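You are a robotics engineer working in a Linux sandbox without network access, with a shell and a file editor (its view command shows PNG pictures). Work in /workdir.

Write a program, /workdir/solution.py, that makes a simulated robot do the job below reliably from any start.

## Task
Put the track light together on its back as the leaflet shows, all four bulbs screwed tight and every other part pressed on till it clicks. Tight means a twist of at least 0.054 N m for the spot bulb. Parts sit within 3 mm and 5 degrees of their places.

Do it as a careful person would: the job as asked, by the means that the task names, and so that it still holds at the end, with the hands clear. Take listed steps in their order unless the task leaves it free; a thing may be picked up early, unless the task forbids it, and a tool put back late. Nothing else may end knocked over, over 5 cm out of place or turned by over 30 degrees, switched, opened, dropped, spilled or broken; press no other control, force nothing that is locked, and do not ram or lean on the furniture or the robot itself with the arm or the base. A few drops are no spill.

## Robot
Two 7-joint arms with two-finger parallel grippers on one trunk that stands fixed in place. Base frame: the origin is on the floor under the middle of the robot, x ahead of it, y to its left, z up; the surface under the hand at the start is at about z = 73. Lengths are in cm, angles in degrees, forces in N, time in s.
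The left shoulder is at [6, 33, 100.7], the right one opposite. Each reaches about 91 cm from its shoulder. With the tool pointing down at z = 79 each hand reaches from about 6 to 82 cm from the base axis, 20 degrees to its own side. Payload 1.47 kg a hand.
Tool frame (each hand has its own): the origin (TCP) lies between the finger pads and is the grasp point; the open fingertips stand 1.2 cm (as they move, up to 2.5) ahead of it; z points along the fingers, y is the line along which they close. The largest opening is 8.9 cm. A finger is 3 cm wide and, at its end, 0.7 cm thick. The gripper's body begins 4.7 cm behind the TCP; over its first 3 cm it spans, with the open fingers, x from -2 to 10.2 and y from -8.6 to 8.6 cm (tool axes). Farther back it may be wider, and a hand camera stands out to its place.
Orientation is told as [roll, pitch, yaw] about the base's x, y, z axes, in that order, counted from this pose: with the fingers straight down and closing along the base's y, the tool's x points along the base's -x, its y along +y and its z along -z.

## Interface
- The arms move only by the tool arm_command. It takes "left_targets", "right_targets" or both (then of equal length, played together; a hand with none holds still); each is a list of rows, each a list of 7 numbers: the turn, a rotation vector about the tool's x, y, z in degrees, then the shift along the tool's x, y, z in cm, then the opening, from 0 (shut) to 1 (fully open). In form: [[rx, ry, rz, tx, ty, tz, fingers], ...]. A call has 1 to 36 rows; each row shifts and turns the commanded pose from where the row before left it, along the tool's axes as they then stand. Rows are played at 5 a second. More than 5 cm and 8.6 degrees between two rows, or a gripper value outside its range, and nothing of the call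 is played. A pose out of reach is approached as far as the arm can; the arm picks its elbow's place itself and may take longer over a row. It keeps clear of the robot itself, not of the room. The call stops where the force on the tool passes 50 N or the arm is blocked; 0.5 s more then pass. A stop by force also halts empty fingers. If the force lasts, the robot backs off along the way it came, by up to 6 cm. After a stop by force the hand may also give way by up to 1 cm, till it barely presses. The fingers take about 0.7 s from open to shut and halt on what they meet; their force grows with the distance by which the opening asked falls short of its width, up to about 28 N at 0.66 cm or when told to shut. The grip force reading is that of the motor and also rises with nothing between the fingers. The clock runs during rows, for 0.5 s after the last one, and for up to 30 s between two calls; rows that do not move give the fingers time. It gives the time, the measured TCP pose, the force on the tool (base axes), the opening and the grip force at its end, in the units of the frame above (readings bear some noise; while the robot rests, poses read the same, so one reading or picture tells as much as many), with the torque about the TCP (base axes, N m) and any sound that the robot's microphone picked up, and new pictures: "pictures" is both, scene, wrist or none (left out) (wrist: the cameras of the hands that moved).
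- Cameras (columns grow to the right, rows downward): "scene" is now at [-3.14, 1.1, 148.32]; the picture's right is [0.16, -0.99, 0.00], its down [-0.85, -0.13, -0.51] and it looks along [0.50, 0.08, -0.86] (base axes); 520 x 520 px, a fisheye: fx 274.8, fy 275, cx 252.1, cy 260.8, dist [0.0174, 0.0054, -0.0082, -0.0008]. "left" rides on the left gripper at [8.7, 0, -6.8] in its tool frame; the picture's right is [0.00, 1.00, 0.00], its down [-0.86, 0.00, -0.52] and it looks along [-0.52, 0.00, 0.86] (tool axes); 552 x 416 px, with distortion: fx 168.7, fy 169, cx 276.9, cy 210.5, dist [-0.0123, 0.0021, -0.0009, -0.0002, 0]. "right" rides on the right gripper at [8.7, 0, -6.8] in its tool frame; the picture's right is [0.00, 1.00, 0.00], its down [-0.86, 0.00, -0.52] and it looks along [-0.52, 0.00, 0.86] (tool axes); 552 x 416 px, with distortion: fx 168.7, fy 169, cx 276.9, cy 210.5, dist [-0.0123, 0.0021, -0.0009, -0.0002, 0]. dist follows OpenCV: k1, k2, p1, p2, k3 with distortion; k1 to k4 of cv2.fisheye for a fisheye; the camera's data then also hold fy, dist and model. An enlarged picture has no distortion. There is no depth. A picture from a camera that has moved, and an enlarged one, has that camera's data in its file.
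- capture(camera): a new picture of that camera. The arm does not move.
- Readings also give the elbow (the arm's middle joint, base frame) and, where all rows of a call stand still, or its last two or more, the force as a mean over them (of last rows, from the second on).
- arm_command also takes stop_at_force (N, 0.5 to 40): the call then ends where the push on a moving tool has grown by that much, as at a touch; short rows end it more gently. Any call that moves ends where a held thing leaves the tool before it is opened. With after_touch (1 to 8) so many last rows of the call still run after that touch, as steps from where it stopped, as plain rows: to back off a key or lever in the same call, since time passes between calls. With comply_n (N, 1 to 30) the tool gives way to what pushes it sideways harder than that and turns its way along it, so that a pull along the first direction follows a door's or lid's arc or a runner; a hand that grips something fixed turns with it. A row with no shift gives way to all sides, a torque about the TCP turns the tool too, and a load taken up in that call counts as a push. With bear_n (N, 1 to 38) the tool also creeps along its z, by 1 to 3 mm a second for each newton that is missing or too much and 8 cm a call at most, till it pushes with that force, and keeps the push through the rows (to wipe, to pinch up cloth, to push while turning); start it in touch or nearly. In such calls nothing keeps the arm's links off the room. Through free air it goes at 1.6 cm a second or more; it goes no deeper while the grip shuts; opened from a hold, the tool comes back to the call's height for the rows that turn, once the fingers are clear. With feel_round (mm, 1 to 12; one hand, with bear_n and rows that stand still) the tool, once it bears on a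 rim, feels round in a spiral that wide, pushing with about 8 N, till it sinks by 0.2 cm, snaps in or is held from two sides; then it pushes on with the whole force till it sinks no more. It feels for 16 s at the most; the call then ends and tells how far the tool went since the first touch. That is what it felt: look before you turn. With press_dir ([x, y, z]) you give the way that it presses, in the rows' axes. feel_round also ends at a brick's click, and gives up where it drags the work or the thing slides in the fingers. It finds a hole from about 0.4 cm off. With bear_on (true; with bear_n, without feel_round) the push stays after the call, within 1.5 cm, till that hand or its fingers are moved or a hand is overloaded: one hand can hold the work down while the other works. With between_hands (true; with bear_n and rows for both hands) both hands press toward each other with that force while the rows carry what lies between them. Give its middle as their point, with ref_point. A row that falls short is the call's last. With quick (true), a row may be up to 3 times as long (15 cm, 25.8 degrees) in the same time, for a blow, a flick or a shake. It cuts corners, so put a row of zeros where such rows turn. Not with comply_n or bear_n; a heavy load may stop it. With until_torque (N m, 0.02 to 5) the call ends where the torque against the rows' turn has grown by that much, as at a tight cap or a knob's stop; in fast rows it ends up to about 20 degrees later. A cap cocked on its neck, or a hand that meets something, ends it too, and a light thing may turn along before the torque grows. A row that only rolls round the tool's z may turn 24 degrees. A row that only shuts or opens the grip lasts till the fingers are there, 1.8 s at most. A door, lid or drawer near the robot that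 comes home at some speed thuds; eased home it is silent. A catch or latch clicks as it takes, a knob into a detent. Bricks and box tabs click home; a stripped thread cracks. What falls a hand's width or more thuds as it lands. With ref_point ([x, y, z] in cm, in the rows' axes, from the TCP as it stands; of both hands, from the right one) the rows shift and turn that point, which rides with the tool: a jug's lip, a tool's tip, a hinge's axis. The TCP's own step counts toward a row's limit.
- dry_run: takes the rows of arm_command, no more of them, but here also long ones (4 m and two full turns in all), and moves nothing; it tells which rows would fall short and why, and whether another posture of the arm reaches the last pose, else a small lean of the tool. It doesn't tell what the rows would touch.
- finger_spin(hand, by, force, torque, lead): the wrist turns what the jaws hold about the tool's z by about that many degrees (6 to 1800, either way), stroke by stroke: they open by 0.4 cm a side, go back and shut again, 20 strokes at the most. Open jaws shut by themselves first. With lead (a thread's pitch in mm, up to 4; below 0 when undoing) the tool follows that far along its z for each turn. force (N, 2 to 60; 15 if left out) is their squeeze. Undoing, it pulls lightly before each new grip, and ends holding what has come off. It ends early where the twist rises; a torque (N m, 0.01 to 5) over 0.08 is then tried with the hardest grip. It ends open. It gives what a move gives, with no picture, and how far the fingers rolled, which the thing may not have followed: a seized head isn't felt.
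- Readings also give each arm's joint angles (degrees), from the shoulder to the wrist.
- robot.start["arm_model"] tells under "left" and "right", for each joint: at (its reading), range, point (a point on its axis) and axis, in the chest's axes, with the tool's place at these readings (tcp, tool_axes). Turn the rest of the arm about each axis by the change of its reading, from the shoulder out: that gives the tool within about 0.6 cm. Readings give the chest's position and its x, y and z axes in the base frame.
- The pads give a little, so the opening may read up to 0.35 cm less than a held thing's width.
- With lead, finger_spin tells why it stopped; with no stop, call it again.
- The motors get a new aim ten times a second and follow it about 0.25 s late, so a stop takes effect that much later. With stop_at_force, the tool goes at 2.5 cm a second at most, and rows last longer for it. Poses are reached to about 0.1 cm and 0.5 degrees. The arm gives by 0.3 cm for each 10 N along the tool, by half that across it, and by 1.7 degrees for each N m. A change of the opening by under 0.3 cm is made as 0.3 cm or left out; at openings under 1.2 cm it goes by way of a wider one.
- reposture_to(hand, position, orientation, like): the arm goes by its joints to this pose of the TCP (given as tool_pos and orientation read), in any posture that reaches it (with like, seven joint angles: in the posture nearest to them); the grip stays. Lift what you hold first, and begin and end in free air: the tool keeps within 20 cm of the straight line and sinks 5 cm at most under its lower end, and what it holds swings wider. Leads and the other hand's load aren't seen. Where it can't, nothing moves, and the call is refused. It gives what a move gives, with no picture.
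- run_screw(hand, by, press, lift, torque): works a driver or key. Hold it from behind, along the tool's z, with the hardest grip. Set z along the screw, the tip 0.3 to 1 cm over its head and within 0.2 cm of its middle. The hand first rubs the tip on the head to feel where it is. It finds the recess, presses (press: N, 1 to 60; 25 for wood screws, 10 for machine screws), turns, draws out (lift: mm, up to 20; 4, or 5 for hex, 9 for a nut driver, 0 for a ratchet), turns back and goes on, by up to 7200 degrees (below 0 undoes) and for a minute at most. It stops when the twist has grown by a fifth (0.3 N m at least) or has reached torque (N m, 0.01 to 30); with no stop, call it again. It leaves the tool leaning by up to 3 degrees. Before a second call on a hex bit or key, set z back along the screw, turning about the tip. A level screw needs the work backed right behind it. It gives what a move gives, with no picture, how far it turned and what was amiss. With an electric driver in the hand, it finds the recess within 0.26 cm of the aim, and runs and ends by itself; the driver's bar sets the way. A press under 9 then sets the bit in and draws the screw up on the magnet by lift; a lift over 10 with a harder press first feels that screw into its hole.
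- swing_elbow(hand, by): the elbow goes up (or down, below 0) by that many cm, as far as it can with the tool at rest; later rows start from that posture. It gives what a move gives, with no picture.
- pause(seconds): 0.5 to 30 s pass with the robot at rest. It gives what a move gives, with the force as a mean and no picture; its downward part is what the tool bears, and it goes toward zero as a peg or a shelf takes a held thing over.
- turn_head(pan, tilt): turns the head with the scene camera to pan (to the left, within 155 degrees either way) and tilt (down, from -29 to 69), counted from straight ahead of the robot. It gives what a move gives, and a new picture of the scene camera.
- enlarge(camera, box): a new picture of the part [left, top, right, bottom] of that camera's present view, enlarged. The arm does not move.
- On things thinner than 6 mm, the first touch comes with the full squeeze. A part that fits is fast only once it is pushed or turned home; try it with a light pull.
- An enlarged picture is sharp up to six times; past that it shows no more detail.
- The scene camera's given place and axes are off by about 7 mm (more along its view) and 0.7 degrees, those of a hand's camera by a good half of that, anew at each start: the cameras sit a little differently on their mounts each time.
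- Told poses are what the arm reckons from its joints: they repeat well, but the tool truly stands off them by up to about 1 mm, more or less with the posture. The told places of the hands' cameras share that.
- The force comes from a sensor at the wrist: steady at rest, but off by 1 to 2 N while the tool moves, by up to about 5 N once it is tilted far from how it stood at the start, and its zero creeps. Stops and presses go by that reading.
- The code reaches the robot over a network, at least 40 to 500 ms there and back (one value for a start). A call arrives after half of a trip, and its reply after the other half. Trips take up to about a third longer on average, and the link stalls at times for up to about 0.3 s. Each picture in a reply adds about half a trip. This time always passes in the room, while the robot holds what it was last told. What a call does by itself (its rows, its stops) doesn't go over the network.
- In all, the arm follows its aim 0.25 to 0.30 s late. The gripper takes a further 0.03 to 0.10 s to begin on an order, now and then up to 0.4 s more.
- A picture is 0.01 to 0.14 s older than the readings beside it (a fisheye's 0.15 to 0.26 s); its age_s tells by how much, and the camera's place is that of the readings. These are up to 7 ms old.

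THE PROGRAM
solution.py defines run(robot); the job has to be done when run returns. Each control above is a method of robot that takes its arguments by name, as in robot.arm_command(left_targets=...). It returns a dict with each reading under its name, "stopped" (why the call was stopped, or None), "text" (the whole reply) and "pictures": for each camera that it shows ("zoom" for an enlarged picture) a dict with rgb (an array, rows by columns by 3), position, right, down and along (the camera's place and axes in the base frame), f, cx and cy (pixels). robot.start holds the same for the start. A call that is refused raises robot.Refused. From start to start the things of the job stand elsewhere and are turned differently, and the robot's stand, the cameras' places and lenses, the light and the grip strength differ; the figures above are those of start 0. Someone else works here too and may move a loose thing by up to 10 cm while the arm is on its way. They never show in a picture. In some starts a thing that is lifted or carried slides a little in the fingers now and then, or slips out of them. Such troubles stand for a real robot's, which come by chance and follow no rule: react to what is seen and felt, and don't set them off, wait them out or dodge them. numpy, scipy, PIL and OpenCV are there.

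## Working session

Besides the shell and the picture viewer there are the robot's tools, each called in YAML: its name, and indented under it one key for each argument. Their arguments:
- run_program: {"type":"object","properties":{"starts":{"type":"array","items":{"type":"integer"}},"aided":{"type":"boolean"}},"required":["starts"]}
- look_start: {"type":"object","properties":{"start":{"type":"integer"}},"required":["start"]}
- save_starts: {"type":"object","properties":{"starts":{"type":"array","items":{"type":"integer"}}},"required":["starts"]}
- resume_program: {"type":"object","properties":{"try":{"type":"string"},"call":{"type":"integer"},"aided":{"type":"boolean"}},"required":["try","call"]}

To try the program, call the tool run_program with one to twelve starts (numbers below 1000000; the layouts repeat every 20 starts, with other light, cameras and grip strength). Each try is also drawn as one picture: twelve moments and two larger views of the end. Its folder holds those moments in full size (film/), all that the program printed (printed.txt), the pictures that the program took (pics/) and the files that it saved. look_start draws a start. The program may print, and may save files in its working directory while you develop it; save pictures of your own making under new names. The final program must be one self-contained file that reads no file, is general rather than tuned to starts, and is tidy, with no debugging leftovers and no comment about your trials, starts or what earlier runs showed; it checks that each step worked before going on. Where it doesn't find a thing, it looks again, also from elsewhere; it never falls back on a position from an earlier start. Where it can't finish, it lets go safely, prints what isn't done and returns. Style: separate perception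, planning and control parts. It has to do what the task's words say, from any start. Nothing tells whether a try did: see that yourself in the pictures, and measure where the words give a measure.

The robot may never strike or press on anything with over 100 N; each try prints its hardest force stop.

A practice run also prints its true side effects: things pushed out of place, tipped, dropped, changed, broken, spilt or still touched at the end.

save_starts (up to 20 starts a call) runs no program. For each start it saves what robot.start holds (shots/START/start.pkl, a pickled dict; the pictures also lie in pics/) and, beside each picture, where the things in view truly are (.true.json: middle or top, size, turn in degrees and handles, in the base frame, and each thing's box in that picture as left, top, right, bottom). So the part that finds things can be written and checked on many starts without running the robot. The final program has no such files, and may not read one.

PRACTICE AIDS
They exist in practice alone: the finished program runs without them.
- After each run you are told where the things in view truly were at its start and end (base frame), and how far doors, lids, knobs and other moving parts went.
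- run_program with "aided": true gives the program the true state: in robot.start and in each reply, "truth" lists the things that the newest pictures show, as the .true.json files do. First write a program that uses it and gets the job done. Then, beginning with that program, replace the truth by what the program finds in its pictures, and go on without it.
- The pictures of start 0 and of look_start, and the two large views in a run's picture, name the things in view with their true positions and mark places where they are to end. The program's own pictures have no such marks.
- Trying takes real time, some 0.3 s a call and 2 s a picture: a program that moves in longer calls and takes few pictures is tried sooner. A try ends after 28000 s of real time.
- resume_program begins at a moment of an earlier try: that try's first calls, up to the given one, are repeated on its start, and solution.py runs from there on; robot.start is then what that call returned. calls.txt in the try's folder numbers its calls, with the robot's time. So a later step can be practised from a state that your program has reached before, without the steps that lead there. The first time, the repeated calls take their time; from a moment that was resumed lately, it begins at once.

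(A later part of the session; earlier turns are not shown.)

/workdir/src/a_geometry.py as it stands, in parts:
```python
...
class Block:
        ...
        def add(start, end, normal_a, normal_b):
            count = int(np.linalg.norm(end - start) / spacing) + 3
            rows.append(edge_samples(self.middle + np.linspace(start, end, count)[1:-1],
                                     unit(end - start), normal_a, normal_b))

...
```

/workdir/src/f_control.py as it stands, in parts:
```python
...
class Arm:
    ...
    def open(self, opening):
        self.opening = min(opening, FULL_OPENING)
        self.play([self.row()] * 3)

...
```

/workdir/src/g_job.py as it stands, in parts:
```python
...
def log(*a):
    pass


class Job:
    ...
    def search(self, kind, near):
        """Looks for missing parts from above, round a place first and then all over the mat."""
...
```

run_program:
  starts: [20,21,22,23,24,25,26,27,28,29,30,31]

```text
start 20: the program ran to its end; ended at 1096 s after 487 calls; force stops 0; side effects: none; picture: runs/019_start20/film.png
truly, at the start (base frame, cm): end stop middle [70.8, 39.2, 76.2], turned -90.0 degrees; track adapter middle [54.5, 25.7, 78.8], turned -90.0 degrees; track adapter middle [54.5, -13.3, 78.8], turned -90.0 degrees; track adapter middle [54.5, -22.3, 78.8], turned -90.0 degrees; end stop middle [70.8, -35.8, 76.2], turned -90.0 degrees; lamp holder middle [45.5, 16.9, 77.2], turned -90.0 degrees; lamp holder middle [45.5, -4.1, 77.2], turned -90.0 degrees; power connector middle [63.0, 39.2, 76.2], turned -90.0 degrees; lamp holder middle [45.5, -13.5, 77.2], turned -90.0 degrees; spot bulb middle [45.5, 35.2, 78.3], turned -90.0 degrees; connector cover middle [63.5, -36.6, 76.9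], turned -90.0 degrees; spot bulb middle [45.5, -22.8, 78.3], turned -90.0 degrees; spot bulb middle [45.5, -31.8, 78.3], turned -90.0 degrees; lamp shade middle [54.5, 35.2, 77.7], turned -90.0 degrees; track adapter middle [54.5, 16.7, 78.8], turned -90.0 degrees; lamp shade middle [54.5, -3.8, 77.7], turned -90.0 degrees
truly, at the end (base frame, cm): end stop middle [65.8, 30.4, 77.6], turned -90.0 degrees; track adapter middle [65.8, 24.2, 80.2], turned -89.0 degrees; track adapter middle [66.1, -10.3, 80.2], turned -89.0 degrees; track adapter middle [66.1, -20.8, 80.2], turned -90.0 degrees; end stop middle [66.2, -27.0, 77.6], turned -90.0 degrees; lamp holder middle [65.8, 24.2, 85.2], turned -101.0 degrees; lamp holder middle [66.0, -10.3, 85.2], turned -96.0 degrees; power connector middle [66.0, 1.7, 77.6], turned -90.0 degrees; lamp holder middle [66.2, -20.8, 85.2], turned -95.0 degrees; spot bulb middle [65.9, 13.7, 88.4], turned -89.0 degrees; connector cover middle [66.0, 1.7, 77.7], turned -89.0 degrees; spot bulb middle [66.2, -20.8, 88.4], turned -89.0 degrees; spot bulb middle [66.0, -10.3, 88.4], turned -88.0 degrees; lamp shade middle [65.8, 24.2, 89.5], turned -90.0 degrees; track adapter middle [65.9, 13.7, 80.2], turned -89.0 degrees; lamp shade middle [66.0, -10.3, 89.5], turned -90.0 degrees
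cpu 70 []

start 21: the program ran to its end; ended at 1093 s after 487 calls; force stops 0; side effects: none; picture: runs/019_start21/film.png
truly, at the start (base frame, cm): end stop middle [70.8, 39.2, 76.2], turned -90.0 degrees; track adapter middle [54.5, 25.7, 78.8], turned -90.0 degrees; track adapter middle [54.5, -13.3, 78.8], turned -90.0 degrees; track adapter middle [54.5, -22.3, 78.8], turned -90.0 degrees; end stop middle [70.8, -35.8, 76.2], turned -90.0 degrees; lamp holder middle [45.5, 16.9, 77.2], turned -90.0 degrees; lamp holder middle [45.5, -4.1, 77.2], turned -90.0 degrees; power connector middle [63.0, 39.2, 76.2], turned -90.0 degrees; lamp holder middle [45.5, -13.5, 77.2], turned -90.0 degrees; spot bulb middle [45.5, 35.2, 78.3], turned -90.0 degrees; connector cover middle [63.5, -36.6, 76.9], turned -90.0 degrees; spot bulb middle [45.5, -22.8, 78.3], turned -90.0 degrees; spot bulb middle [45.5, -31.8, 78.3], turned -90.0 degrees; lamp shade middle [54.5, 35.2, 77.7], turned -90.0 degrees; track adapter middle [54.5, 16.7, 78.8], turned -90.0 degrees; lamp shade middle [54.5, -3.8, 77.7], turned -90.0 degrees
truly, at the end (base frame, cm): end stop middle [65.9, 30.4, 77.6], turned -90.0 degrees; track adapter middle [65.9, 24.2, 80.2], turned -89.0 degrees; track adapter middle [66.0, -10.3, 80.2], turned -90.0 degrees; track adapter middle [66.0, -20.8, 80.2], turned -90.0 degrees; end stop middle [66.0, -27.0, 77.6], turned -90.0 degrees; lamp holder middle [65.9, 24.2, 85.2], turned -97.0 degrees; lamp holder middle [66.0, -10.3, 85.2], turned -89.0 degrees; power connector middle [66.0, 1.7, 77.6], turned -90.0 degrees; lamp holder middle [66.0, -20.8, 85.2], turned -102.0 degrees; spot bulb middle [65.9, 13.7, 88.4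], turned -88.0 degrees; connector cover middle [66.0, 1.7, 77.7], turned -90.0 degrees; spot bulb middle [66.0, -20.8, 88.4], turned -97.0 degrees; spot bulb middle [66.1, -10.2, 88.4], turned -88.0 degrees; lamp shade middle [65.9, 24.2, 89.5], turned -90.0 degrees; track adapter middle [65.9, 13.7, 80.2], turned -90.0 degrees; lamp shade middle [66.1, -10.2, 89.5], turned -90.0 degrees
cpu 74 []

start 22: the program ran to its end; ended at 1153 s after 487 calls; force stops 0; side effects: none; picture: runs/019_start22/film.png
truly, at the start (base frame, cm): end stop middle [70.8, 39.2, 76.2], turned -90.0 degrees; track adapter middle [54.5, 25.7, 78.8], turned -90.0 degrees; track adapter middle [54.5, -13.3, 78.8], turned -90.0 degrees; track adapter middle [54.5, -22.3, 78.8], turned -90.0 degrees; end stop middle [70.8, -35.8, 76.2], turned -90.0 degrees; lamp holder middle [45.5, 16.9, 77.2], turned -90.0 degrees; lamp holder middle [45.5, -4.1, 77.2], turned -90.0 degrees; power connector middle [63.0, 39.2, 76.2], turned -90.0 degrees; lamp holder middle [45.5, -13.5, 77.2], turned -90.0 degrees; spot bulb middle [45.5, 35.2, 78.3], turned -90.0 degrees; connector cover middle [63.5, -36.6, 76.9], turned -90.0 degrees; spot bulb middle [45.5, -22.8, 78.3], turned -90.0 degrees; spot bulb middle [45.5, -31.8, 78.3], turned -90.0 degrees; lamp shade middle [54.5, 35.2, 77.7], turned -90.0 degrees; track adapter middle [54.5, 16.7, 78.8], turned -90.0 degrees; lamp shade middle [54.5, -3.8, 77.7], turned -90.0 degrees
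truly, at the end (base frame, cm): end stop middle [65.9, 30.4, 77.6], turned -90.0 degrees; track adapter middle [65.9, 24.2, 80.2], turned -90.0 degrees; track adapter middle [65.9, -10.3, 80.2], turned -90.0 degrees; track adapter middle [65.9, -20.8, 80.2], turned -90.0 degrees; end stop middle [65.9, -27.0, 77.6], turned -90.0 degrees; lamp holder middle [65.9, 24.2, 85.2], turned -89.0 degrees; lamp holder middle [65.9, -10.3, 85.2], turned -127.0 degrees; power connector middle [65.9, 1.7, 77.6], turned -90.0 degrees; lamp holder middle [66.0, -20.8, 85.2], turned -93.0 degrees; spot bulb middle [65.9, 13.7, 88.4], turned -94.0 degrees; connector cover middle [65.9, 1.7, 77.7], turned -90.0 degrees; spot bulb middle [66.0, -20.8, 88.4], turned -89.0 degrees; spot bulb middle [66.0, -10.3, 88.4], turned -89.0 degrees; lamp shade middle [65.9, 24.2, 89.5], turned -90.0 degrees; track adapter middle [65.9, 13.7, 80.2], turned -90.0 degrees; lamp shade middle [66.0, -10.3, 89.5], turned -90.0 degrees
cpu 69 []

start 23: the program ran to its end; ended at 1113 s after 492 calls; force stops 0; side effects: none; picture: runs/019_start23/film.png
truly, at the start (base frame, cm): end stop middle [70.8, 39.2, 76.2], turned -90.0 degrees; track adapter middle [54.5, 25.7, 78.8], turned -90.0 degrees; track adapter middle [54.5, -13.3, 78.8], turned -90.0 degrees; track adapter middle [54.5, -22.3, 78.8], turned -90.0 degrees; end stop middle [70.8, -35.8, 76.2], turned -90.0 degrees; lamp holder middle [45.5, 16.9, 77.2], turned -90.0 degrees; lamp holder middle [45.5, -4.1, 77.2], turned -90.0 degrees; power connector middle [63.0, 39.2, 76.2], turned -90.0 degrees; lamp holder middle [45.5, -13.5, 77.2], turned -90.0 degrees; spot bulb middle [45.5, 35.2, 78.3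], turned -90.0 degrees; connector cover middle [63.5, -36.6, 76.9], turned -90.0 degrees; spot bulb middle [45.5, -22.8, 78.3], turned -90.0 degrees; spot bulb middle [45.5, -31.8, 78.3], turned -90.0 degrees; lamp shade middle [54.5, 35.2, 77.7], turned -90.0 degrees; track adapter middle [54.5, 16.7, 78.8], turned -90.0 degrees; lamp shade middle [54.5, -3.8, 77.7], turned -90.0 degrees
truly, at the end (base frame, cm): end stop middle [65.8, 30.4, 77.6], turned -90.0 degrees; track adapter middle [65.9, 24.2, 80.2], turned -90.0 degrees; track adapter middle [66.0, -10.3, 80.2], turned -89.0 degrees; track adapter middle [66.0, -20.8, 80.2], turned -90.0 degrees; end stop middle [66.1, -27.0, 77.6], turned -90.0 degrees; lamp holder middle [65.9, 24.2, 85.2], turned -96.0 degrees; lamp holder middle [66.0, -10.3, 85.2], turned -93.0 degrees; power connector middle [65.9, 1.7, 77.6], turned -90.0 degrees; lamp holder middle [66.1, -20.8, 85.2], turned -99.0 degrees; spot bulb middle [65.9, 13.7, 88.4], turned -90.0 degrees; connector cover middle [65.9, 1.7, 77.7], turned -90.0 degrees; spot bulb middle [66.1, -20.8, 88.4], turned -89.0 degrees; spot bulb middle [66.0, -10.3, 88.4], turned -86.0 degrees; lamp shade middle [65.9, 24.2, 89.5], turned -90.0 degrees; track adapter middle [65.9, 13.7, 80.2], turned -90.0 degrees; lamp shade middle [66.0, -10.3, 89.5], turned -90.0 degrees
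cpu 67 []

start 24: the program ran to its end; ended at 1061 s after 486 calls; force stops 0; side effects: none; picture: runs/019_start24/film.png
truly, at the start (base frame, cm): end stop middle [70.8, 39.2, 76.2], turned -90.0 degrees; track adapter middle [54.5, 25.7, 78.8], turned -90.0 degrees; track adapter middle [54.5, -13.3, 78.8], turned -90.0 degrees; track adapter middle [54.5, -22.3, 78.8], turned -90.0 degrees; end stop middle [70.8, -35.8, 76.2], turned -90.0 degrees; lamp holder middle [45.5, 16.9, 77.2], turned -90.0 degrees; lamp holder middle [45.5, -4.1, 77.2], turned -90.0 degrees; power connector middle [63.0, 39.2, 76.2], turned -90.0 degrees; lamp holder middle [45.5, -13.5, 77.2], turned -90.0 degrees; spot bulb middle [45.5, 35.2, 78.3], turned -90.0 degrees; connector cover middle [63.5, -36.6, 76.9], turned -90.0 degrees; spot bulb middle [45.5, -22.8, 78.3], turned -90.0 degrees; spot bulb middle [45.5, -31.8, 78.3], turned -90.0 degrees; lamp shade middle [54.5, 35.2, 77.7], turned -90.0 degrees; track adapter middle [54.5, 16.7, 78.8], turned -90.0 degrees; lamp shade middle [54.5, -3.8, 77.7], turned -90.0 degrees
truly, at the end (base frame, cm): end stop middle [66.0, 30.4, 77.6], turned -90.0 degrees; track adapter middle [66.0, 24.2, 80.2], turned -90.0 degrees; track adapter middle [66.1, -10.3, 80.2], turned -90.0 degrees; track adapter middle [66.1, -20.8, 80.2], turned -90.0 degrees; end stop middle [66.1, -27.0, 77.6], turned -90.0 degrees; lamp holder middle [66.0, 24.2, 85.2], turned -89.0 degrees; lamp holder middle [66.0, -10.2, 85.2], turned -141.0 degrees; power connector middle [66.0, 1.7, 77.6], turned -90.0 degrees; lamp holder middle [66.0, -20.8, 85.2], turned -96.0 degrees; spot bulb middle [66.0, 13.7, 88.4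], turned -88.0 degrees; connector cover middle [66.0, 1.7, 77.7], turned -90.0 degrees; spot bulb middle [66.0, -20.8, 88.4], turned -88.0 degrees; spot bulb middle [66.0, -10.2, 88.4], turned -88.0 degrees; lamp shade middle [66.0, 24.2, 89.5], turned -89.0 degrees; track adapter middle [66.0, 13.7, 80.2], turned -90.0 degrees; lamp shade middle [66.0, -10.2, 89.5], turned -90.0 degrees
cpu 70 []

start 25: the program ran to its end; ended at 1208 s after 526 calls; force stops 0; side effects: none; picture: runs/019_start25/film.png
truly, at the start (base frame, cm): end stop middle [70.8, 39.2, 76.2], turned -90.0 degrees; track adapter middle [54.5, 25.7, 78.8], turned -90.0 degrees; track adapter middle [54.5, -13.3, 78.8], turned -90.0 degrees; track adapter middle [54.5, -22.3, 78.8], turned -90.0 degrees; end stop middle [70.8, -35.8, 76.2], turned -90.0 degrees; lamp holder middle [45.5, 16.9, 77.2], turned -90.0 degrees; lamp holder middle [45.5, -4.1, 77.2], turned -90.0 degrees; power connector middle [63.0, 39.2, 76.2], turned -90.0 degrees; lamp holder middle [45.5, -13.5, 77.2], turned -90.0 degrees; spot bulb middle [45.5, 35.2, 78.3], turned -90.0 degrees; connector cover middle [63.5, -36.6, 76.9], turned -90.0 degrees; spot bulb middle [45.5, -22.8, 78.3], turned -90.0 degrees; spot bulb middle [45.5, -31.8, 78.3], turned -90.0 degrees; lamp shade middle [54.5, 35.2, 77.7], turned -90.0 degrees; track adapter middle [54.5, 16.7, 78.8], turned -90.0 degrees; lamp shade middle [54.5, -3.8, 77.7], turned -90.0 degrees
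truly, at the end (base frame, cm): end stop middle [66.1, 30.4, 77.6], turned -90.0 degrees; track adapter middle [66.1, 24.2, 80.2], turned -90.0 degrees; track adapter middle [66.1, -10.3, 80.2], turned -90.0 degrees; track adapter middle [66.1, -20.8, 80.2], turned -90.0 degrees; end stop middle [66.1, -27.0, 77.6], turned -90.0 degrees; lamp holder middle [66.1, 24.2, 85.2], turned -106.0 degrees; lamp holder middle [66.1, -10.3, 85.2], turned -128.0 degrees; power connector middle [66.1, 1.7, 77.6], turned -90.0 degrees; lamp holder middle [66.1, -20.8, 85.2], turned -87.0 degrees; spot bulb middle [66.1, 13.7, 88.4], turned -90.0 degrees; connector cover middle [66.1, 1.7, 77.7], turned -90.0 degrees; spot bulb middle [66.1, -20.8, 88.4], turned -87.0 degrees; spot bulb middle [66.1, -10.3, 88.4], turned -88.0 degrees; lamp shade middle [66.1, 24.2, 89.5], turned -89.0 degrees; track adapter middle [66.1, 13.7, 80.2], turned -90.0 degrees; lamp shade middle [66.1, -10.3, 89.5], turned -90.0 degrees
155 end stop: it slipped out of the fingers
995 shade: the bulb isn't seen where it should be
1030 shade: the bulb isn't seen where it should be
cpu 78 ['155: 6 (right hand): the held thing left the ']

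start 26: the program ran to its end; ended at 313 s after 156 calls; force stops 0; side effects: none; picture: runs/019_start26/film.png
truly, at the start (base frame, cm): end stop middle [70.8, 39.2, 76.2], turned -90.0 degrees; track adapter middle [54.5, 25.7, 78.8], turned -90.0 degrees; track adapter middle [54.5, -13.3, 78.8], turned -90.0 degrees; track adapter middle [54.5, -22.3, 78.8], turned -90.0 degrees; end stop middle [70.8, -35.8, 76.2], turned -90.0 degrees; lamp holder middle [45.5, 16.9, 77.2], turned -90.0 degrees; lamp holder middle [45.5, -4.1, 77.2], turned -90.0 degrees; power connector middle [63.0, 39.2, 76.2], turned -90.0 degrees; lamp holder middle [45.5, -13.5, 77.2], turned -90.0 degrees; spot bulb middle [45.5, 35.2, 78.3], turned -90.0 degrees; connector cover middle [63.5, -36.6, 76.9], turned -90.0 degrees; spot bulb middle [45.5, -22.8, 78.3], turned -90.0 degrees; spot bulb middle [45.5, -31.8, 78.3], turned -90.0 degrees; lamp shade middle [54.5, 35.2, 77.7], turned -90.0 degrees; track adapter middle [54.5, 16.7, 78.8], turned -90.0 degrees; lamp shade middle [54.5, -3.8, 77.7], turned -90.0 degrees
truly, at the end (base frame, cm): end stop middle [66.0, 30.4, 77.6], turned -90.0 degrees; track adapter middle [54.5, 25.7, 78.8], turned -90.0 degrees; track adapter middle [54.5, -13.3, 78.8], turned -90.0 degrees; track adapter middle [54.5, -22.3, 78.8], turned -90.0 degrees; end stop middle [70.9, -36.2, 76.2], turned -91.0 degrees; lamp holder middle [45.5, 16.9, 77.2], turned -90.0 degrees; lamp holder middle [45.5, -4.1, 77.2], turned -90.0 degrees; power connector middle [66.0, 1.7, 77.6], turned -90.0 degrees; lamp holder middle [45.5, -13.5, 77.2], turned -90.0 degrees; spot bulb middle [45.5, 35.2, 78.3], turned -90.0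 degrees; connector cover middle [63.5, -36.6, 76.9], turned -90.0 degrees; spot bulb middle [45.5, -22.8, 78.3], turned -90.0 degrees; spot bulb middle [45.5, -31.8, 78.3], turned -90.0 degrees; lamp shade middle [54.5, 35.2, 77.7], turned -90.0 degrees; track adapter middle [54.5, 16.7, 78.8], turned -90.0 degrees; lamp shade middle [54.5, -3.8, 77.7], turned -90.0 degrees
148 end stop: it isn't where it was
158 end stop: it isn't where it was
166 end stop: it isn't where it was
185 end stop: the track isn't seen where it should be
249 cover: it isn't where it was
260 cover: it isn't where it was
269 cover: it isn't where it was
280 cover: it isn't where it was
285 adapter: it isn't where it was
294 adapter: it isn't where it was
301 adapter: it isn't where it was
309 adapter: it isn't where it was
313 Not done: 1 x end stop
313 Not done: 1 x cover
313 Not done: 4 x adapter
313 Not done: 4 x holder
313 Not done: 4 x bulb
313 Not done: 4 x shade
cpu 68 []

start 27: the program ran to its end; ended at 1127 s after 490 calls; force stops 0; side effects: none; picture: runs/019_start27/film.png
truly, at the start (base frame, cm): end stop middle [70.8, 39.2, 76.2], turned -90.0 degrees; track adapter middle [54.5, 25.7, 78.8], turned -90.0 degrees; track adapter middle [54.5, -13.3, 78.8], turned -90.0 degrees; track adapter middle [54.5, -22.3, 78.8], turned -90.0 degrees; end stop middle [70.8, -35.8, 76.2], turned -90.0 degrees; lamp holder middle [45.5, 16.9, 77.2], turned -90.0 degrees; lamp holder middle [45.5, -4.1, 77.2], turned -90.0 degrees; power connector middle [63.0, 39.2, 76.2], turned -90.0 degrees; lamp holder middle [45.5, -13.5, 77.2], turned -90.0 degrees; spot bulb middle [45.5, 35.2, 78.3], turned -90.0 degrees; connector cover middle [63.5, -36.6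, 76.9], turned -90.0 degrees; spot bulb middle [45.5, -22.8, 78.3], turned -90.0 degrees; spot bulb middle [45.5, -31.8, 78.3], turned -90.0 degrees; lamp shade middle [54.5, 35.2, 77.7], turned -90.0 degrees; track adapter middle [54.5, 16.7, 78.8], turned -90.0 degrees; lamp shade middle [54.5, -3.8, 77.7], turned -90.0 degrees
truly, at the end (base frame, cm): end stop middle [65.9, 30.4, 77.6], turned -90.0 degrees; track adapter middle [65.9, 24.2, 80.2], turned -90.0 degrees; track adapter middle [66.0, -10.3, 80.2], turned -90.0 degrees; track adapter middle [66.1, -20.8, 80.2], turned -90.0 degrees; end stop middle [66.1, -27.0, 77.6], turned -90.0 degrees; lamp holder middle [65.9, 24.2, 85.2], turned -100.0 degrees; lamp holder middle [66.0, -10.3, 85.2], turned -97.0 degrees; power connector middle [66.0, 1.7, 77.6], turned -90.0 degrees; lamp holder middle [66.1, -20.8, 85.2], turned -90.0 degrees; spot bulb middle [65.9, 13.7, 88.4], turned -88.0 degrees; connector cover middle [66.0, 1.7, 77.7], turned -90.0 degrees; spot bulb middle [66.1, -20.8, 88.4], turned -87.0 degrees; spot bulb middle [66.0, -10.3, 88.4], turned -89.0 degrees; lamp shade middle [65.9, 24.2, 89.5], turned -90.0 degrees; track adapter middle [65.9, 13.7, 80.2], turned -90.0 degrees; lamp shade middle [66.0, -10.3, 89.5], turned -90.0 degrees
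cpu 70 []

start 28: the program ran to its end; ended at 1279 s after 488 calls; force stops 0; side effects: none; picture: runs/019_start28/film.png
truly, at the start (base frame, cm): end stop middle [70.8, 39.2, 76.2], turned -90.0 degrees; track adapter middle [54.5, 25.7, 78.8], turned -90.0 degrees; track adapter middle [54.5, -13.3, 78.8], turned -90.0 degrees; track adapter middle [54.5, -22.3, 78.8], turned -90.0 degrees; end stop middle [70.8, -35.8, 76.2], turned -90.0 degrees; lamp holder middle [45.5, 16.9, 77.2], turned -90.0 degrees; lamp holder middle [45.5, -4.1, 77.2], turned -90.0 degrees; power connector middle [63.0, 39.2, 76.2], turned -90.0 degrees; lamp holder middle [45.5, -13.5, 77.2], turned -90.0 degrees; spot bulb middle [45.5, 35.2, 78.3], turned -90.0 degrees; connector cover middle [63.5, -36.6, 76.9], turned -90.0 degrees; spot bulb middle [45.5, -22.8, 78.3], turned -90.0 degrees; spot bulb middle [45.5, -31.8, 78.3], turned -90.0 degrees; lamp shade middle [54.5, 35.2, 77.7], turned -90.0 degrees; track adapter middle [54.5, 16.7, 78.8], turned -90.0 degrees; lamp shade middle [54.5, -3.8, 77.7], turned -90.0 degrees
truly, at the end (base frame, cm): end stop middle [65.9, 30.4, 77.6], turned -90.0 degrees; track adapter middle [65.9, 24.2, 80.2], turned -90.0 degrees; track adapter middle [66.0, -10.3, 80.2], turned -90.0 degrees; track adapter middle [66.0, -20.8, 80.2], turned -90.0 degrees; end stop middle [66.0, -27.0, 77.6], turned -90.0 degrees; lamp holder middle [65.9, 24.2, 85.2], turned -102.0 degrees; lamp holder middle [66.0, -10.3, 85.2], turned -137.0 degrees; power connector middle [65.9, 1.7, 77.6], turned -90.0 degrees; lamp holder middle [66.0, -20.8, 85.2], turned -107.0 degrees; spot bulb middle [65.9, 13.7, 88.4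], turned -87.0 degrees; connector cover middle [65.9, 1.7, 77.7], turned -90.0 degrees; spot bulb middle [66.0, -20.8, 88.4], turned -97.0 degrees; spot bulb middle [66.0, -10.3, 88.4], turned -89.0 degrees; lamp shade middle [65.9, 24.2, 89.5], turned -90.0 degrees; track adapter middle [65.9, 13.7, 80.2], turned -90.0 degrees; lamp shade middle [66.0, -10.3, 89.5], turned -90.0 degrees
cpu 70 []

start 29: the program ran to its end; ended at 1116 s after 488 calls; force stops 0; side effects: none; picture: runs/019_start29/film.png
truly, at the start (base frame, cm): end stop middle [70.8, 39.2, 76.2], turned -90.0 degrees; track adapter middle [54.5, 25.7, 78.8], turned -90.0 degrees; track adapter middle [54.5, -13.3, 78.8], turned -90.0 degrees; track adapter middle [54.5, -22.3, 78.8], turned -90.0 degrees; end stop middle [70.8, -35.8, 76.2], turned -90.0 degrees; lamp holder middle [45.5, 16.9, 77.2], turned -90.0 degrees; lamp holder middle [45.5, -4.1, 77.2], turned -90.0 degrees; power connector middle [63.0, 39.2, 76.2], turned -90.0 degrees; lamp holder middle [45.5, -13.5, 77.2], turned -90.0 degrees; spot bulb middle [45.5, 35.2, 78.3], turned -90.0 degrees; connector cover middle [63.5, -36.6, 76.9], turned -90.0 degrees; spot bulb middle [45.5, -22.8, 78.3], turned -90.0 degrees; spot bulb middle [45.5, -31.8, 78.3], turned -90.0 degrees; lamp shade middle [54.5, 35.2, 77.7], turned -90.0 degrees; track adapter middle [54.5, 16.7, 78.8], turned -90.0 degrees; lamp shade middle [54.5, -3.8, 77.7], turned -90.0 degrees
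truly, at the end (base frame, cm): end stop middle [65.9, 30.4, 77.6], turned -90.0 degrees; track adapter middle [65.9, 24.2, 80.2], turned -90.0 degrees; track adapter middle [66.0, -10.3, 80.2], turned -90.0 degrees; track adapter middle [66.0, -20.8, 80.2], turned -90.0 degrees; end stop middle [66.0, -27.0, 77.6], turned -90.0 degrees; lamp holder middle [65.9, 24.2, 85.2], turned -98.0 degrees; lamp holder middle [66.0, -10.3, 85.2], turned -103.0 degrees; power connector middle [66.0, 1.7, 77.6], turned -90.0 degrees; lamp holder middle [66.0, -20.8, 85.2], turned -98.0 degrees; spot bulb middle [66.0, 13.7, 88.4], turned -95.0 degrees; connector cover middle [66.0, 1.7, 77.7], turned -90.0 degrees; spot bulb middle [66.0, -20.8, 88.4], turned -89.0 degrees; spot bulb middle [66.0, -10.3, 88.4], turned -91.0 degrees; lamp shade middle [65.9, 24.2, 89.5], turned -90.0 degrees; track adapter middle [66.0, 13.7, 80.2], turned -90.0 degrees; lamp shade middle [66.0, -10.3, 89.5], turned -91.0 degrees
cpu 68 []

start 30: the program ran to its end; ended at 1047 s after 486 calls; force stops 0; side effects: none; picture: runs/019_start30/film.png
truly, at the start (base frame, cm): end stop middle [70.8, 39.2, 76.2], turned -90.0 degrees; track adapter middle [54.5, 25.7, 78.8], turned -90.0 degrees; track adapter middle [54.5, -13.3, 78.8], turned -90.0 degrees; track adapter middle [54.5, -22.3, 78.8], turned -90.0 degrees; end stop middle [70.8, -35.8, 76.2], turned -90.0 degrees; lamp holder middle [45.5, 16.9, 77.2], turned -90.0 degrees; lamp holder middle [45.5, -4.1, 77.2], turned -90.0 degrees; power connector middle [63.0, 39.2, 76.2], turned -90.0 degrees; lamp holder middle [45.5, -13.5, 77.2], turned -90.0 degrees; spot bulb middle [45.5, 35.2, 78.3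], turned -90.0 degrees; connector cover middle [63.5, -36.6, 76.9], turned -90.0 degrees; spot bulb middle [45.5, -22.8, 78.3], turned -90.0 degrees; spot bulb middle [45.5, -31.8, 78.3], turned -90.0 degrees; lamp shade middle [54.5, 35.2, 77.7], turned -90.0 degrees; track adapter middle [54.5, 16.7, 78.8], turned -90.0 degrees; lamp shade middle [54.5, -3.8, 77.7], turned -90.0 degrees
truly, at the end (base frame, cm): end stop middle [65.9, 30.4, 77.6], turned -90.0 degrees; track adapter middle [65.9, 24.2, 80.2], turned -90.0 degrees; track adapter middle [66.0, -10.3, 80.2], turned -90.0 degrees; track adapter middle [66.0, -20.8, 80.2], turned -90.0 degrees; end stop middle [66.1, -27.0, 77.6], turned -90.0 degrees; lamp holder middle [65.9, 24.2, 85.2], turned -107.0 degrees; lamp holder middle [66.0, -10.3, 85.2], turned -133.0 degrees; power connector middle [66.0, 1.7, 77.6], turned -90.0 degrees; lamp holder middle [66.0, -20.8, 85.2], turned -95.0 degrees; spot bulb middle [66.0, 13.7, 88.4], turned -88.0 degrees; connector cover middle [66.0, 1.7, 77.7], turned -90.0 degrees; spot bulb middle [66.1, -20.8, 88.4], turned -87.0 degrees; spot bulb middle [66.0, -10.3, 88.4], turned -88.0 degrees; lamp shade middle [65.9, 24.2, 89.5], turned -90.0 degrees; track adapter middle [66.0, 13.7, 80.2], turned -90.0 degrees; lamp shade middle [66.0, -10.3, 89.5], turned -90.0 degrees
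cpu 69 []

start 31: the program ran to its end; ended at 1287 s after 487 calls; force stops 0; side effects: none; picture: runs/019_start31/film.png
truly, at the start (base frame, cm): end stop middle [70.8, 39.2, 76.2], turned -90.0 degrees; track adapter middle [54.5, 25.7, 78.8], turned -90.0 degrees; track adapter middle [54.5, -13.3, 78.8], turned -90.0 degrees; track adapter middle [54.5, -22.3, 78.8], turned -90.0 degrees; end stop middle [70.8, -35.8, 76.2], turned -90.0 degrees; lamp holder middle [45.5, 16.9, 77.2], turned -90.0 degrees; lamp holder middle [45.5, -4.1, 77.2], turned -90.0 degrees; power connector middle [63.0, 39.2, 76.2], turned -90.0 degrees; lamp holder middle [45.5, -13.5, 77.2], turned -90.0 degrees; spot bulb middle [45.5, 35.2, 78.3], turned -90.0 degrees; connector cover middle [63.5, -36.6, 76.9], turned -90.0 degrees; spot bulb middle [45.5, -22.8, 78.3], turned -90.0 degrees; spot bulb middle [45.5, -31.8, 78.3], turned -90.0 degrees; lamp shade middle [54.5, 35.2, 77.7], turned -90.0 degrees; track adapter middle [54.5, 16.7, 78.8], turned -90.0 degrees; lamp shade middle [54.5, -3.8, 77.7], turned -90.0 degrees
truly, at the end (base frame, cm): end stop middle [65.9, 30.3, 77.6], turned -90.0 degrees; track adapter middle [65.9, 24.1, 80.2], turned -90.0 degrees; track adapter middle [65.9, -10.4, 80.2], turned -90.0 degrees; track adapter middle [65.9, -20.9, 80.2], turned -90.0 degrees; end stop middle [65.9, -27.1, 77.6], turned -90.0 degrees; lamp holder middle [65.9, 24.1, 85.2], turned -97.0 degrees; lamp holder middle [66.0, -10.4, 85.2], turned -143.0 degrees; power connector middle [65.9, 1.6, 77.6], turned -90.0 degrees; lamp holder middle [65.9, -20.9, 85.2], turned -96.0 degrees; spot bulb middle [65.9, 13.6, 88.4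], turned -88.0 degrees; connector cover middle [65.9, 1.6, 77.7], turned -90.0 degrees; spot bulb middle [66.0, -20.9, 88.4], turned -87.0 degrees; spot bulb middle [66.0, -10.4, 88.4], turned -90.0 degrees; lamp shade middle [65.9, 24.1, 89.5], turned -90.0 degrees; track adapter middle [65.9, 13.6, 80.2], turned -90.0 degrees; lamp shade middle [66.0, -10.4, 89.5], turned -90.0 degrees
cpu 72 []
```

```bash
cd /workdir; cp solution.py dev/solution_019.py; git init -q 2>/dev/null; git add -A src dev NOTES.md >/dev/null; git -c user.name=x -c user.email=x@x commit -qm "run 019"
grep -v '   \. ' runs/019_start26/log.txt | cut -c1-150 | head -24; echo; grep -h "mount" runs/019_start*/log.txt | cut -c1-100; awk '$1>=140 && $1<=175' runs/019_start25/log.txt | cut -c1-220 | sed 's/ q \[[^]]*\]//'
```

```text
  12.4 #6 calibration bulb <44.25 -32.28 71.94 y30.2 t0.0,0.0> m=0.50
  16.2 #8 sighting <45.64 -32.42 72.11 y29.9 t-0.0,0.0> m=0.51 [45.64 -32.42 79.21] 0.00
  19.0 #10 sighting <45.45 -31.90 73.42 y30.2 t-0.0,-0.0> m=0.53 [45.28 -31.65 79.81] 0.01
  21.8 #12 sighting <45.26 -31.48 74.63 y30.0 t0.0,-0.0> m=0.70 [49.47 -31.71 81.04] 0.01
  25.8 #14 sighting <48.03 -28.70 74.13 y37.9 t0.0,-0.0> m=0.08 [49.47 -31.71 81.04] 0.01
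  29.3 #16 sighting <49.09 -32.60 74.77 y29.8 t-0.0,0.0> m=0.31 [49.47 -31.71 81.04] 0.01
  32.4 #18 sighting <47.84 -29.04 74.24 y30.6 t0.0,-0.0> m=0.50 [45.65 -32.07 81.81] 0.18
  35.5 #20 sighting <45.58 -32.18 75.63 y30.0 t0.0,-0.0> m=0.91 [45.67 -31.99 81.51] 0.16
  38.1 #22 sighting <45.74 -32.21 74.51 y30.9 t0.0,-0.0> m=0.42 [45.54 -32.03 81.83] 0.10
  38.1 #22 mount [0.15 0.59 -0.49] [0.74 -0.32 0.12]
  46.5 #28 calibration bulb <45.57 26.36 74.64 y30.1 t-0.0,0.0> m=0.58
  52.0 #30 sighting <45.54 26.33 74.64 y30.0 t0.0,0.0> m=0.92 [45.54 26.33 81.74] 0.00
  54.5 #32 sighting <45.52 26.36 74.63 y30.0 t0.0,0.0> m=0.94 [45.50 26.39 81.74] 0.00
  57.3 #34 sighting <45.55 26.41 74.65 y30.0 t0.0,-0.0> m=0.81 [45.40 26.39 81.89] 0.00
  61.4 #36 sighting <45.29 26.32 74.77 y30.0 t0.0,-0.0> m=0.83 [45.40 26.29 81.89] 0.00
  65.2 #38 sighting <45.43 26.28 74.80 y29.9 t0.0,0.0> m=0.80 [45.41 26.28 81.85] 0.00
  68.2 #40 sighting <45.38 26.26 74.73 y30.2 t0.0,0.0> m=0.87 [45.39 26.28 81.85] 0.01
  71.2 #42 sighting <45.42 26.24 74.78 y30.1 t0.0,-0.0> m=0.92 [45.39 26.28 81.89] 0.03
  73.8 #44 sighting <45.39 26.28 74.80 y30.1 t-0.0,-0.0> m=0.77 [45.39 26.28 81.90] 0.02
  73.8 #44 mount [0.11 0.00 -0.20] [-0.09 0.14 -0.14]
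  77.3 #46 track <65.98 1.82 74.87 y90.2 t0.0,0.0> m=0.52
  77.3 #46 found holder <45.45 16.96 74.75 y0.0 t0.0,0.0> m=0.85
  77.3 #46 found holder <45.46 7.57 74.71 y-0.0 t0.0,0.0> m=0.85
  77.3 #46 found holder <45.45 -13.30 75.36 y-0.0 t-0.0,-0.0> m=0.67

  34.0 #22 mount [0.02 0.30 0.02] [0.21 0.32 0.31]
  67.1 #44 mount [0.15 -0.23 -0.55] [-0.28 -0.17 0.62]
  37.5 #22 mount [-0.03 0.17 0.17] [0.26 0.12 -0.03]
  72.4 #44 mount [0.32 -0.19 -0.11] [0.18 -0.22 -0.00]
  37.0 #22 mount [-0.07 -0.47 0.30] [-0.28 -0.29 0.04]
  74.2 #44 mount [0.03 0.24 -0.87] [-0.24 -0.69 -0.29]
  37.7 #22 mount [-0.09 0.21 -0.05] [0.28 -0.33 -0.28]
  73.0 #44 mount [0.08 0.04 -0.11] [-0.71 0.00 -0.05]
  32.6 #22 mount [-0.03 0.05 0.20] [0.15 -0.01 0.26]
  66.4 #44 mount [-0.02 -0.01 0.14] [0.30 -0.05 -0.42]
  35.7 #22 mount [-0.03 -0.05 0.76] [0.20 0.64 0.08]
  70.3 #44 mount [0.01 0.37 -0.81] [-0.07 -0.14 0.22]
  38.1 #22 mount [0.15 0.59 -0.49] [0.74 -0.32 0.12]
  73.8 #44 mount [0.11 0.00 -0.20] [-0.09 0.14 -0.14]
  38.9 #22 mount [0.36 0.02 -0.34] [-0.26 0.16 -0.41]
  73.9 #44 mount [-0.04 -0.25 0.05] [0.27 -0.16 0.17]
  46.0 #22 mount [0.07 -0.13 0.18] [0.11 -0.06 0.30]
  88.1 #44 mount [0.08 0.39 0.01] [0.15 -0.21 -0.09]
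  38.6 #22 mount [0.36 -0.34 0.69] [-0.34 -0.46 0.51]
  73.6 #44 mount [-0.53 -0.01 0.98] [-0.46 0.25 -0.67]
  35.9 #22 mount [0.43 -0.06 0.17] [0.22 0.35 0.38]
  68.6 #44 mount [0.11 -0.18 -0.09] [-0.00 0.19 -0.40]
  44.2 #22 mount [0.59 -0.02 0.35] [0.26 -0.04 0.06]
  88.4 #44 mount [0.35 0.56 0.01] [-0.21 0.51 0.43]
 141.3 #67    . l arm_ 13  [43.02, 30.09, 105.02] [0.2, 0.1, 90.1] F [-0.1, 0.1, 0.1] T [0.0, -0.01, -0.01] w 5.08
 144.0 #68    . r arm_ 10  [70.8, -35.63, 86.73] [-0.2, -0.2, -89.3] F [0.2, 0.5, -0.2] T [-0.08, 0.04, -0.01] w 5.08
 147.4 #69    . r arm_ 6 {'stop_at_force': 10} [70.8, -35.5, 81.21] [0.0, 0.3, -89.3] F [0.0, 0.3, -0.1] T [-0.05, 0.01, 0.0] w 5.08
 147.4 #70 above <70.82 -35.81 74.78 y90.0 t-0.0,-0.0> m=0.88
 148.7 #71    . r arm_ 1  [70.84, -35.79, 81.13] [-0.1, -0.2, -89.8] F [0.2, 0.3, 0.0] T [-0.04, 0.04, 0.0] w 5.08
 150.7 #72    . r arm_ 6 {'stop_at_force': 10} [70.84, -35.8, 78.81] [0.0, -0.2, -89.8] F [0.2, 0.2, -0.1] T [-0.04, 0.03, 0.0] w 5.08
 150.7 #73 between <70.83 -35.85 74.76 y89.8 t-0.0,-0.0> m=0.83 tool <70.84 -35.80 78.81 y-89.8 t-0.0,0.2>
 153.6 #74    . r arm_ 8  [70.85, -35.8, 78.85] [0.0, -0.2, -89.8] F [0.5, 0.2, 0.3] T [-0.03, 0.08, 0.0] w 3.49
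 153.6 #74 shut 3.49
 155.4 #75    . r arm_ 11  [70.37, -35.38, 88.39] [0.2, -0.2, -89.8] F [0.1, 0.4, 0.3] T [-0.04, 0.02, 0.0] w 0.00 stopped in row 6 (right hand): the held thing left the tool; the command
 155.4 #75 PRINT end stop: it slipped out of the fingers
 155.4 #75 recover: width 0.00 tool <70.37 -35.38 88.39 y-89.8 t-0.2,0.2>
 157.6 #77    . r arm_ 3  [70.37, -35.4, 88.38] [0.1, -0.2, -89.8] F [0.2, 0.4, 0.0] T [-0.04, 0.03, -0.02] w 8.89
 159.5 #78    . r arm_ 6  [61.97, -39.39, 98.81] [0.1, -0.2, -89.8] F [0.2, 0.2, 0.2] T [-0.03, 0.03, 0.0] w 8.89
 159.5 #79 found end stop <70.85 -35.61 74.84 y91.5 t0.0,-0.0> m=0.57
 159.5 #79 ===== end stop <70.85 -35.61 74.84 y91.5 t0.0,-0.0> -28.70 -1
 162.7 #80    . r arm_ 6  [70.84, -35.53, 86.76] [0.0, 0.2, -88.8] F [0.0, 0.0, -0.1] T [0.0, 0.01, 0.0] w 5.08
 166.1 #81    . r arm_ 6 {'stop_at_force': 10} [70.82, -35.64, 81.11] [-0.1, 0.2, -88.4] F [0.1, 0.3, 0.5] T [-0.04, 0.03, 0.0] w 5.08
 166.1 #82 above <70.81 -35.80 74.79 y90.3 t-0.0,-0.0> m=0.86
 167.5 #83    . r arm_ 1  [70.82, -35.8, 80.99] [0.4, -0.1, -89.7] F [0.2, 0.2, 0.2] T [0.0, 0.03, 0.0] w 5.08
 169.4 #84    . r arm_ 6 {'stop_at_force': 10} [70.84, -35.81, 78.86] [0.3, -0.1, -89.7] F [-0.1, 0.3, 0.2] T [-0.04, 0.0, 0.0] w 5.08
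 169.4 #85 between <70.83 -35.81 74.74 y90.2 t-0.0,-0.0> m=0.84 tool <70.84 -35.81 78.86 y-89.7 t-0.3,0.1>
 172.4 #86    . r arm_ 8  [70.84, -35.83, 78.89] [0.4, -0.1, -89.7] F [0.0, 0.2, 0.1] T [-0.01, 0.01, 0.0] w 3.49
 172.4 #86 shut 3.49bash: git: command not found
bash: git: command not found
```

```bash
cd /workdir && mkdir -p dev/bak && cp -r src dev/bak/src_019 && cat > dev/stats.py <<'E'
import sys,re,glob,numpy as np,collections
np.set_printoptions(precision=2,suppress=True,linewidth=200)
D=collections.defaultdict(lambda:collections.defaultdict(list))
for f in sorted(sum((glob.glob(f'/workdir/runs/{a}*/log.txt') for a in sys.argv[1:]),[])):
    run=f.split('/')[-2]; kind=None
    if run.endswith('019_start26'): continue
    for l in open(f):
        if '   . ' in l: continue
        t=l.split(None,2); n=t[1]; l=t[2]
        if l.startswith('====='): kind=l[6:].split(' <')[0]; continue
        if l.startswith('found'): k=l[6:].split(' <')[0]; D[k]['found m'].append((float(re.search(r'm=(-?[\d.]+)',l)[1]),run,n)); continue
        if kind is None: continue
        w=l.split()[0]; m=re.search(r'm=(-?[\d.]+)',l); add=lambda k,v:D[kind][k].append((v,run,n))
        if m: add(w+' m',float(m[1]))
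        if w=='held':
            c=re.search(r'change <(\S+) (\S+) (\S+) y(\S+) t(\S+),(\S+)>',l); add('held dx',float(c[1])); add('held dz',float(c[3])); add('held pitch',float(c[5]))
        if w in('touch','press','spun') and 'touched' not in l: add(w,float(l.split()[1]))
        if w=='press': add('clicked',float('True' in l))
        if w=='rubbed': add('rub'+l.split()[1],float(l.split()[2]))
        if l.startswith('tips pressed'): add('tips',float('True' in l))
        if w=='inspect': add('inspect dz',float(l.strip()[:-1].split()[-1]))
for k in D:
    print('==',k)
    for q,v in D[k].items():
        a=np.array([x[0] for x in v]); lo=min(v); hi=max(v)
        print(f'  {q:11s} n={len(a):3d} {a.mean():5.2f}±{a.std():.2f} min {lo[0]:.2f} {lo[1][9:]}{lo[2]}'+('' if q.endswith(' m') else f' max {hi[0]:.2f} {hi[1][9:]}{hi[2]}'))
E
python3 dev/stats.py 019
```

```text
== holder
  found m     n= 44  0.83±0.04 min 0.71 31#46
  above m     n= 45  0.84±0.02 min 0.79 21#229
  between m   n= 44  0.86±0.02 min 0.82 21#271
  held m      n= 44  0.81±0.03 min 0.68 31#274
  held dx     n= 44 -0.01±0.03 min -0.15 31#274 max 0.02 30#215
  held dz     n= 44 -0.01±0.02 min -0.09 31#235 max 0.04 21#274
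  held pitch  n= 44  0.01±0.18 min -0.70 22#274 max 0.50 31#274
  base m      n= 44  0.77±0.04 min 0.66 25#247
  touch       n= 44  0.83±0.03 min 0.75 21#241 max 0.89 29#280
  press       n= 44 -0.11±0.10 min -0.44 30#241 max 0.03 25#273
  clicked     n= 44  1.00±0.00 min 1.00 20#224 max 1.00 31#281
  inspect m   n= 44  0.81±0.02 min 0.77 31#284
  inspect dz  n= 44 -0.00±0.03 min -0.08 21#245 max 0.09 23#231
== shade
  found m     n= 44  0.70±0.05 min 0.60 31#46
  above m     n= 46  0.79±0.04 min 0.69 25#423
  between m   n= 46  0.89±0.04 min 0.80 25#382
  held m      n= 46  0.87±0.04 min 0.79 21#375
  held dx     n= 46 -0.01±0.02 min -0.05 21#435 max 0.03 20#405
  held dz     n= 46 -0.02±0.16 min -1.06 21#375 max 0.04 22#404
  held pitch  n= 46  0.20±0.12 min -0.10 29#436 max 0.60 21#375
  base m      n= 46  0.84±0.10 min 0.43 25#416
  touch       n= 44  0.12±0.02 min 0.08 21#442 max 0.16 20#382
  press       n= 44  0.10±0.02 min 0.06 21#443 max 0.14 20#383
  clicked     n= 44  0.00±0.00 min 0.00 20#383 max 0.00 31#473
  inspect m   n= 88  0.81±0.03 min 0.72 25#406
  inspect dz  n= 88  0.04±0.07 min -0.09 23#400 max 0.14 30#384
  tips        n= 44  1.00±0.00 min 1.00 20#392 max 1.00 31#482
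== bulb
  found m     n= 44  0.55±0.06 min 0.43 25#46
  above m     n= 44  0.73±0.02 min 0.68 28#288
  between m   n= 44  0.71±0.02 min 0.68 22#290
  held m      n= 44  0.71±0.02 min 0.66 30#292
  held dx     n= 44 -0.01±0.05 min -0.14 29#293 max 0.09 30#312
  held dz     n= 44 -0.01±0.02 min -0.05 22#313 max 0.03 29#354
  held pitch  n= 44  0.07±0.53 min -1.10 30#312 max 1.10 24#313
  base m      n= 44  0.94±0.02 min 0.84 22#355
  touch       n= 44  0.73±0.25 min 0.63 21#320 max 1.90 29#360
  press       n= 44  0.67±0.02 min 0.59 21#301 max 0.71 30#319
  clicked     n= 44  0.00±0.00 min 0.00 20#301 max 0.00 31#361
  spun        n= 44  0.04±0.07 min -0.14 25#332 max 0.20 31#321
  inspect m   n= 44  0.82±0.02 min 0.76 24#304
  inspect dz  n= 44 -0.01±0.02 min -0.06 21#346 max 0.03 30#303
  rub0.22     n=  2  0.67±0.09 min 0.58 21#300 max 0.76 29#361
== cover
  found m     n= 11  0.66±0.04 min 0.59 30#46
  above m     n= 12  0.75±0.11 min 0.52 31#112
  between m   n= 11  0.76±0.02 min 0.71 21#115
  held m      n= 11  0.72±0.02 min 0.69 22#119
  held dx     n= 11  0.01±0.02 min -0.03 24#118 max 0.04 31#118
  held dz     n= 11 -0.08±0.19 min -0.55 24#118 max 0.03 29#119
  held pitch  n= 11 -0.24±0.11 min -0.50 31#118 max -0.10 29#119
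  base m      n= 11  0.84±0.03 min 0.78 22#120
  touch       n= 11  0.14±0.03 min 0.07 22#126 max 0.19 24#125
  press       n= 11 -0.01±0.03 min -0.07 22#127 max 0.04 28#127
  clicked     n= 11  1.00±0.00 min 1.00 20#127 max 1.00 31#126
  inspect m   n= 11  0.75±0.01 min 0.72 22#130
  inspect dz  n= 11 -0.01±0.04 min -0.10 22#130 max 0.04 27#130
== adapter
  found m     n= 44  0.61±0.05 min 0.51 22#46
  above m     n= 44  0.84±0.05 min 0.54 28#133
  between m   n= 44  0.79±0.04 min 0.71 22#136
  held m      n= 44  0.77±0.03 min 0.71 22#158
  held dx     n= 44  0.00±0.02 min -0.04 27#178 max 0.04 30#138
  held dz     n= 44 -0.04±0.12 min -0.68 24#177 max 0.02 30#196
  held pitch  n= 44  0.00±0.28 min -0.50 22#158 max 0.60 25#189
  base m      n= 44  0.80±0.02 min 0.76 22#179
  touch       n= 44  0.83±0.07 min 0.72 20#185 max 1.01 20#145
  rub0.22     n=  5  0.79±0.03 min 0.75 21#145 max 0.83 28#146
  press       n= 44 -0.11±0.02 min -0.14 21#146 max -0.06 31#145
  clicked     n= 44  1.00±0.00 min 1.00 20#147 max 1.00 31#204
  inspect m   n= 44  0.83±0.02 min 0.77 25#218
  inspect dz  n= 44 -0.06±0.02 min -0.09 20#189 max -0.02 21#207
== power connector
  found m     n= 11  0.62±0.02 min 0.58 25#46
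  above m     n= 11  0.76±0.03 min 0.70 21#91
  between m   n= 11  0.80±0.02 min 0.75 21#94
  held m      n= 11  0.74±0.02 min 0.69 29#98
  held dx     n= 11  0.02±0.02 min -0.01 25#109 max 0.07 29#98
  held dz     n= 11 -0.01±0.02 min -0.06 29#98 max 0.01 31#97
  held pitch  n= 11 -0.15±0.16 min -0.50 22#98 max 0.10 20#98
  base m      n= 11  0.79±0.02 min 0.75 22#99
  touch       n= 11  1.00±0.05 min 0.89 30#104 max 1.09 24#103
  rub0.22     n= 10  0.86±0.02 min 0.82 25#116 max 0.89 28#105
  press       n= 11 -0.03±0.03 min -0.10 25#117 max 0.01 30#105
  clicked     n= 11  1.00±0.00 min 1.00 20#106 max 1.00 31#105
  inspect m   n= 11  0.83±0.02 min 0.80 20#109
  inspect dz  n= 11  0.00±0.03 min -0.08 25#120 max 0.06 22#109
== end stop
  found m     n= 23  0.51±0.04 min 0.42 25#46
  above m     n= 24  0.86±0.04 min 0.68 23#69
  between m   n= 23  0.81±0.02 min 0.77 21#52
  held m      n= 22  0.80±0.04 min 0.70 28#55
  held dx     n= 22 -0.00±0.01 min -0.03 29#76 max 0.01 31#55
  held dz     n= 22 -0.02±0.04 min -0.09 27#76 max 0.06 28#55
  held pitch  n= 22  0.04±0.27 min -0.50 24#75 max 0.50 25#55
  base m      n= 22  0.75±0.03 min 0.69 23#79
  touch       n= 22  0.82±0.35 min 0.05 23#61 max 1.05 30#82
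  rub0.22     n= 18  0.05±0.10 min -0.03 29#83 max 0.42 31#62
  press       n= 22 -0.10±0.04 min -0.14 21#83 max 0.00 21#62
  clicked     n= 22  1.00±0.00 min 1.00 20#63 max 1.00 31#83
  inspect m   n= 22  0.80±0.02 min 0.77 22#87
  inspect dz  n= 22 -0.06±0.03 min -0.09 21#86 max 0.02 21#65
```

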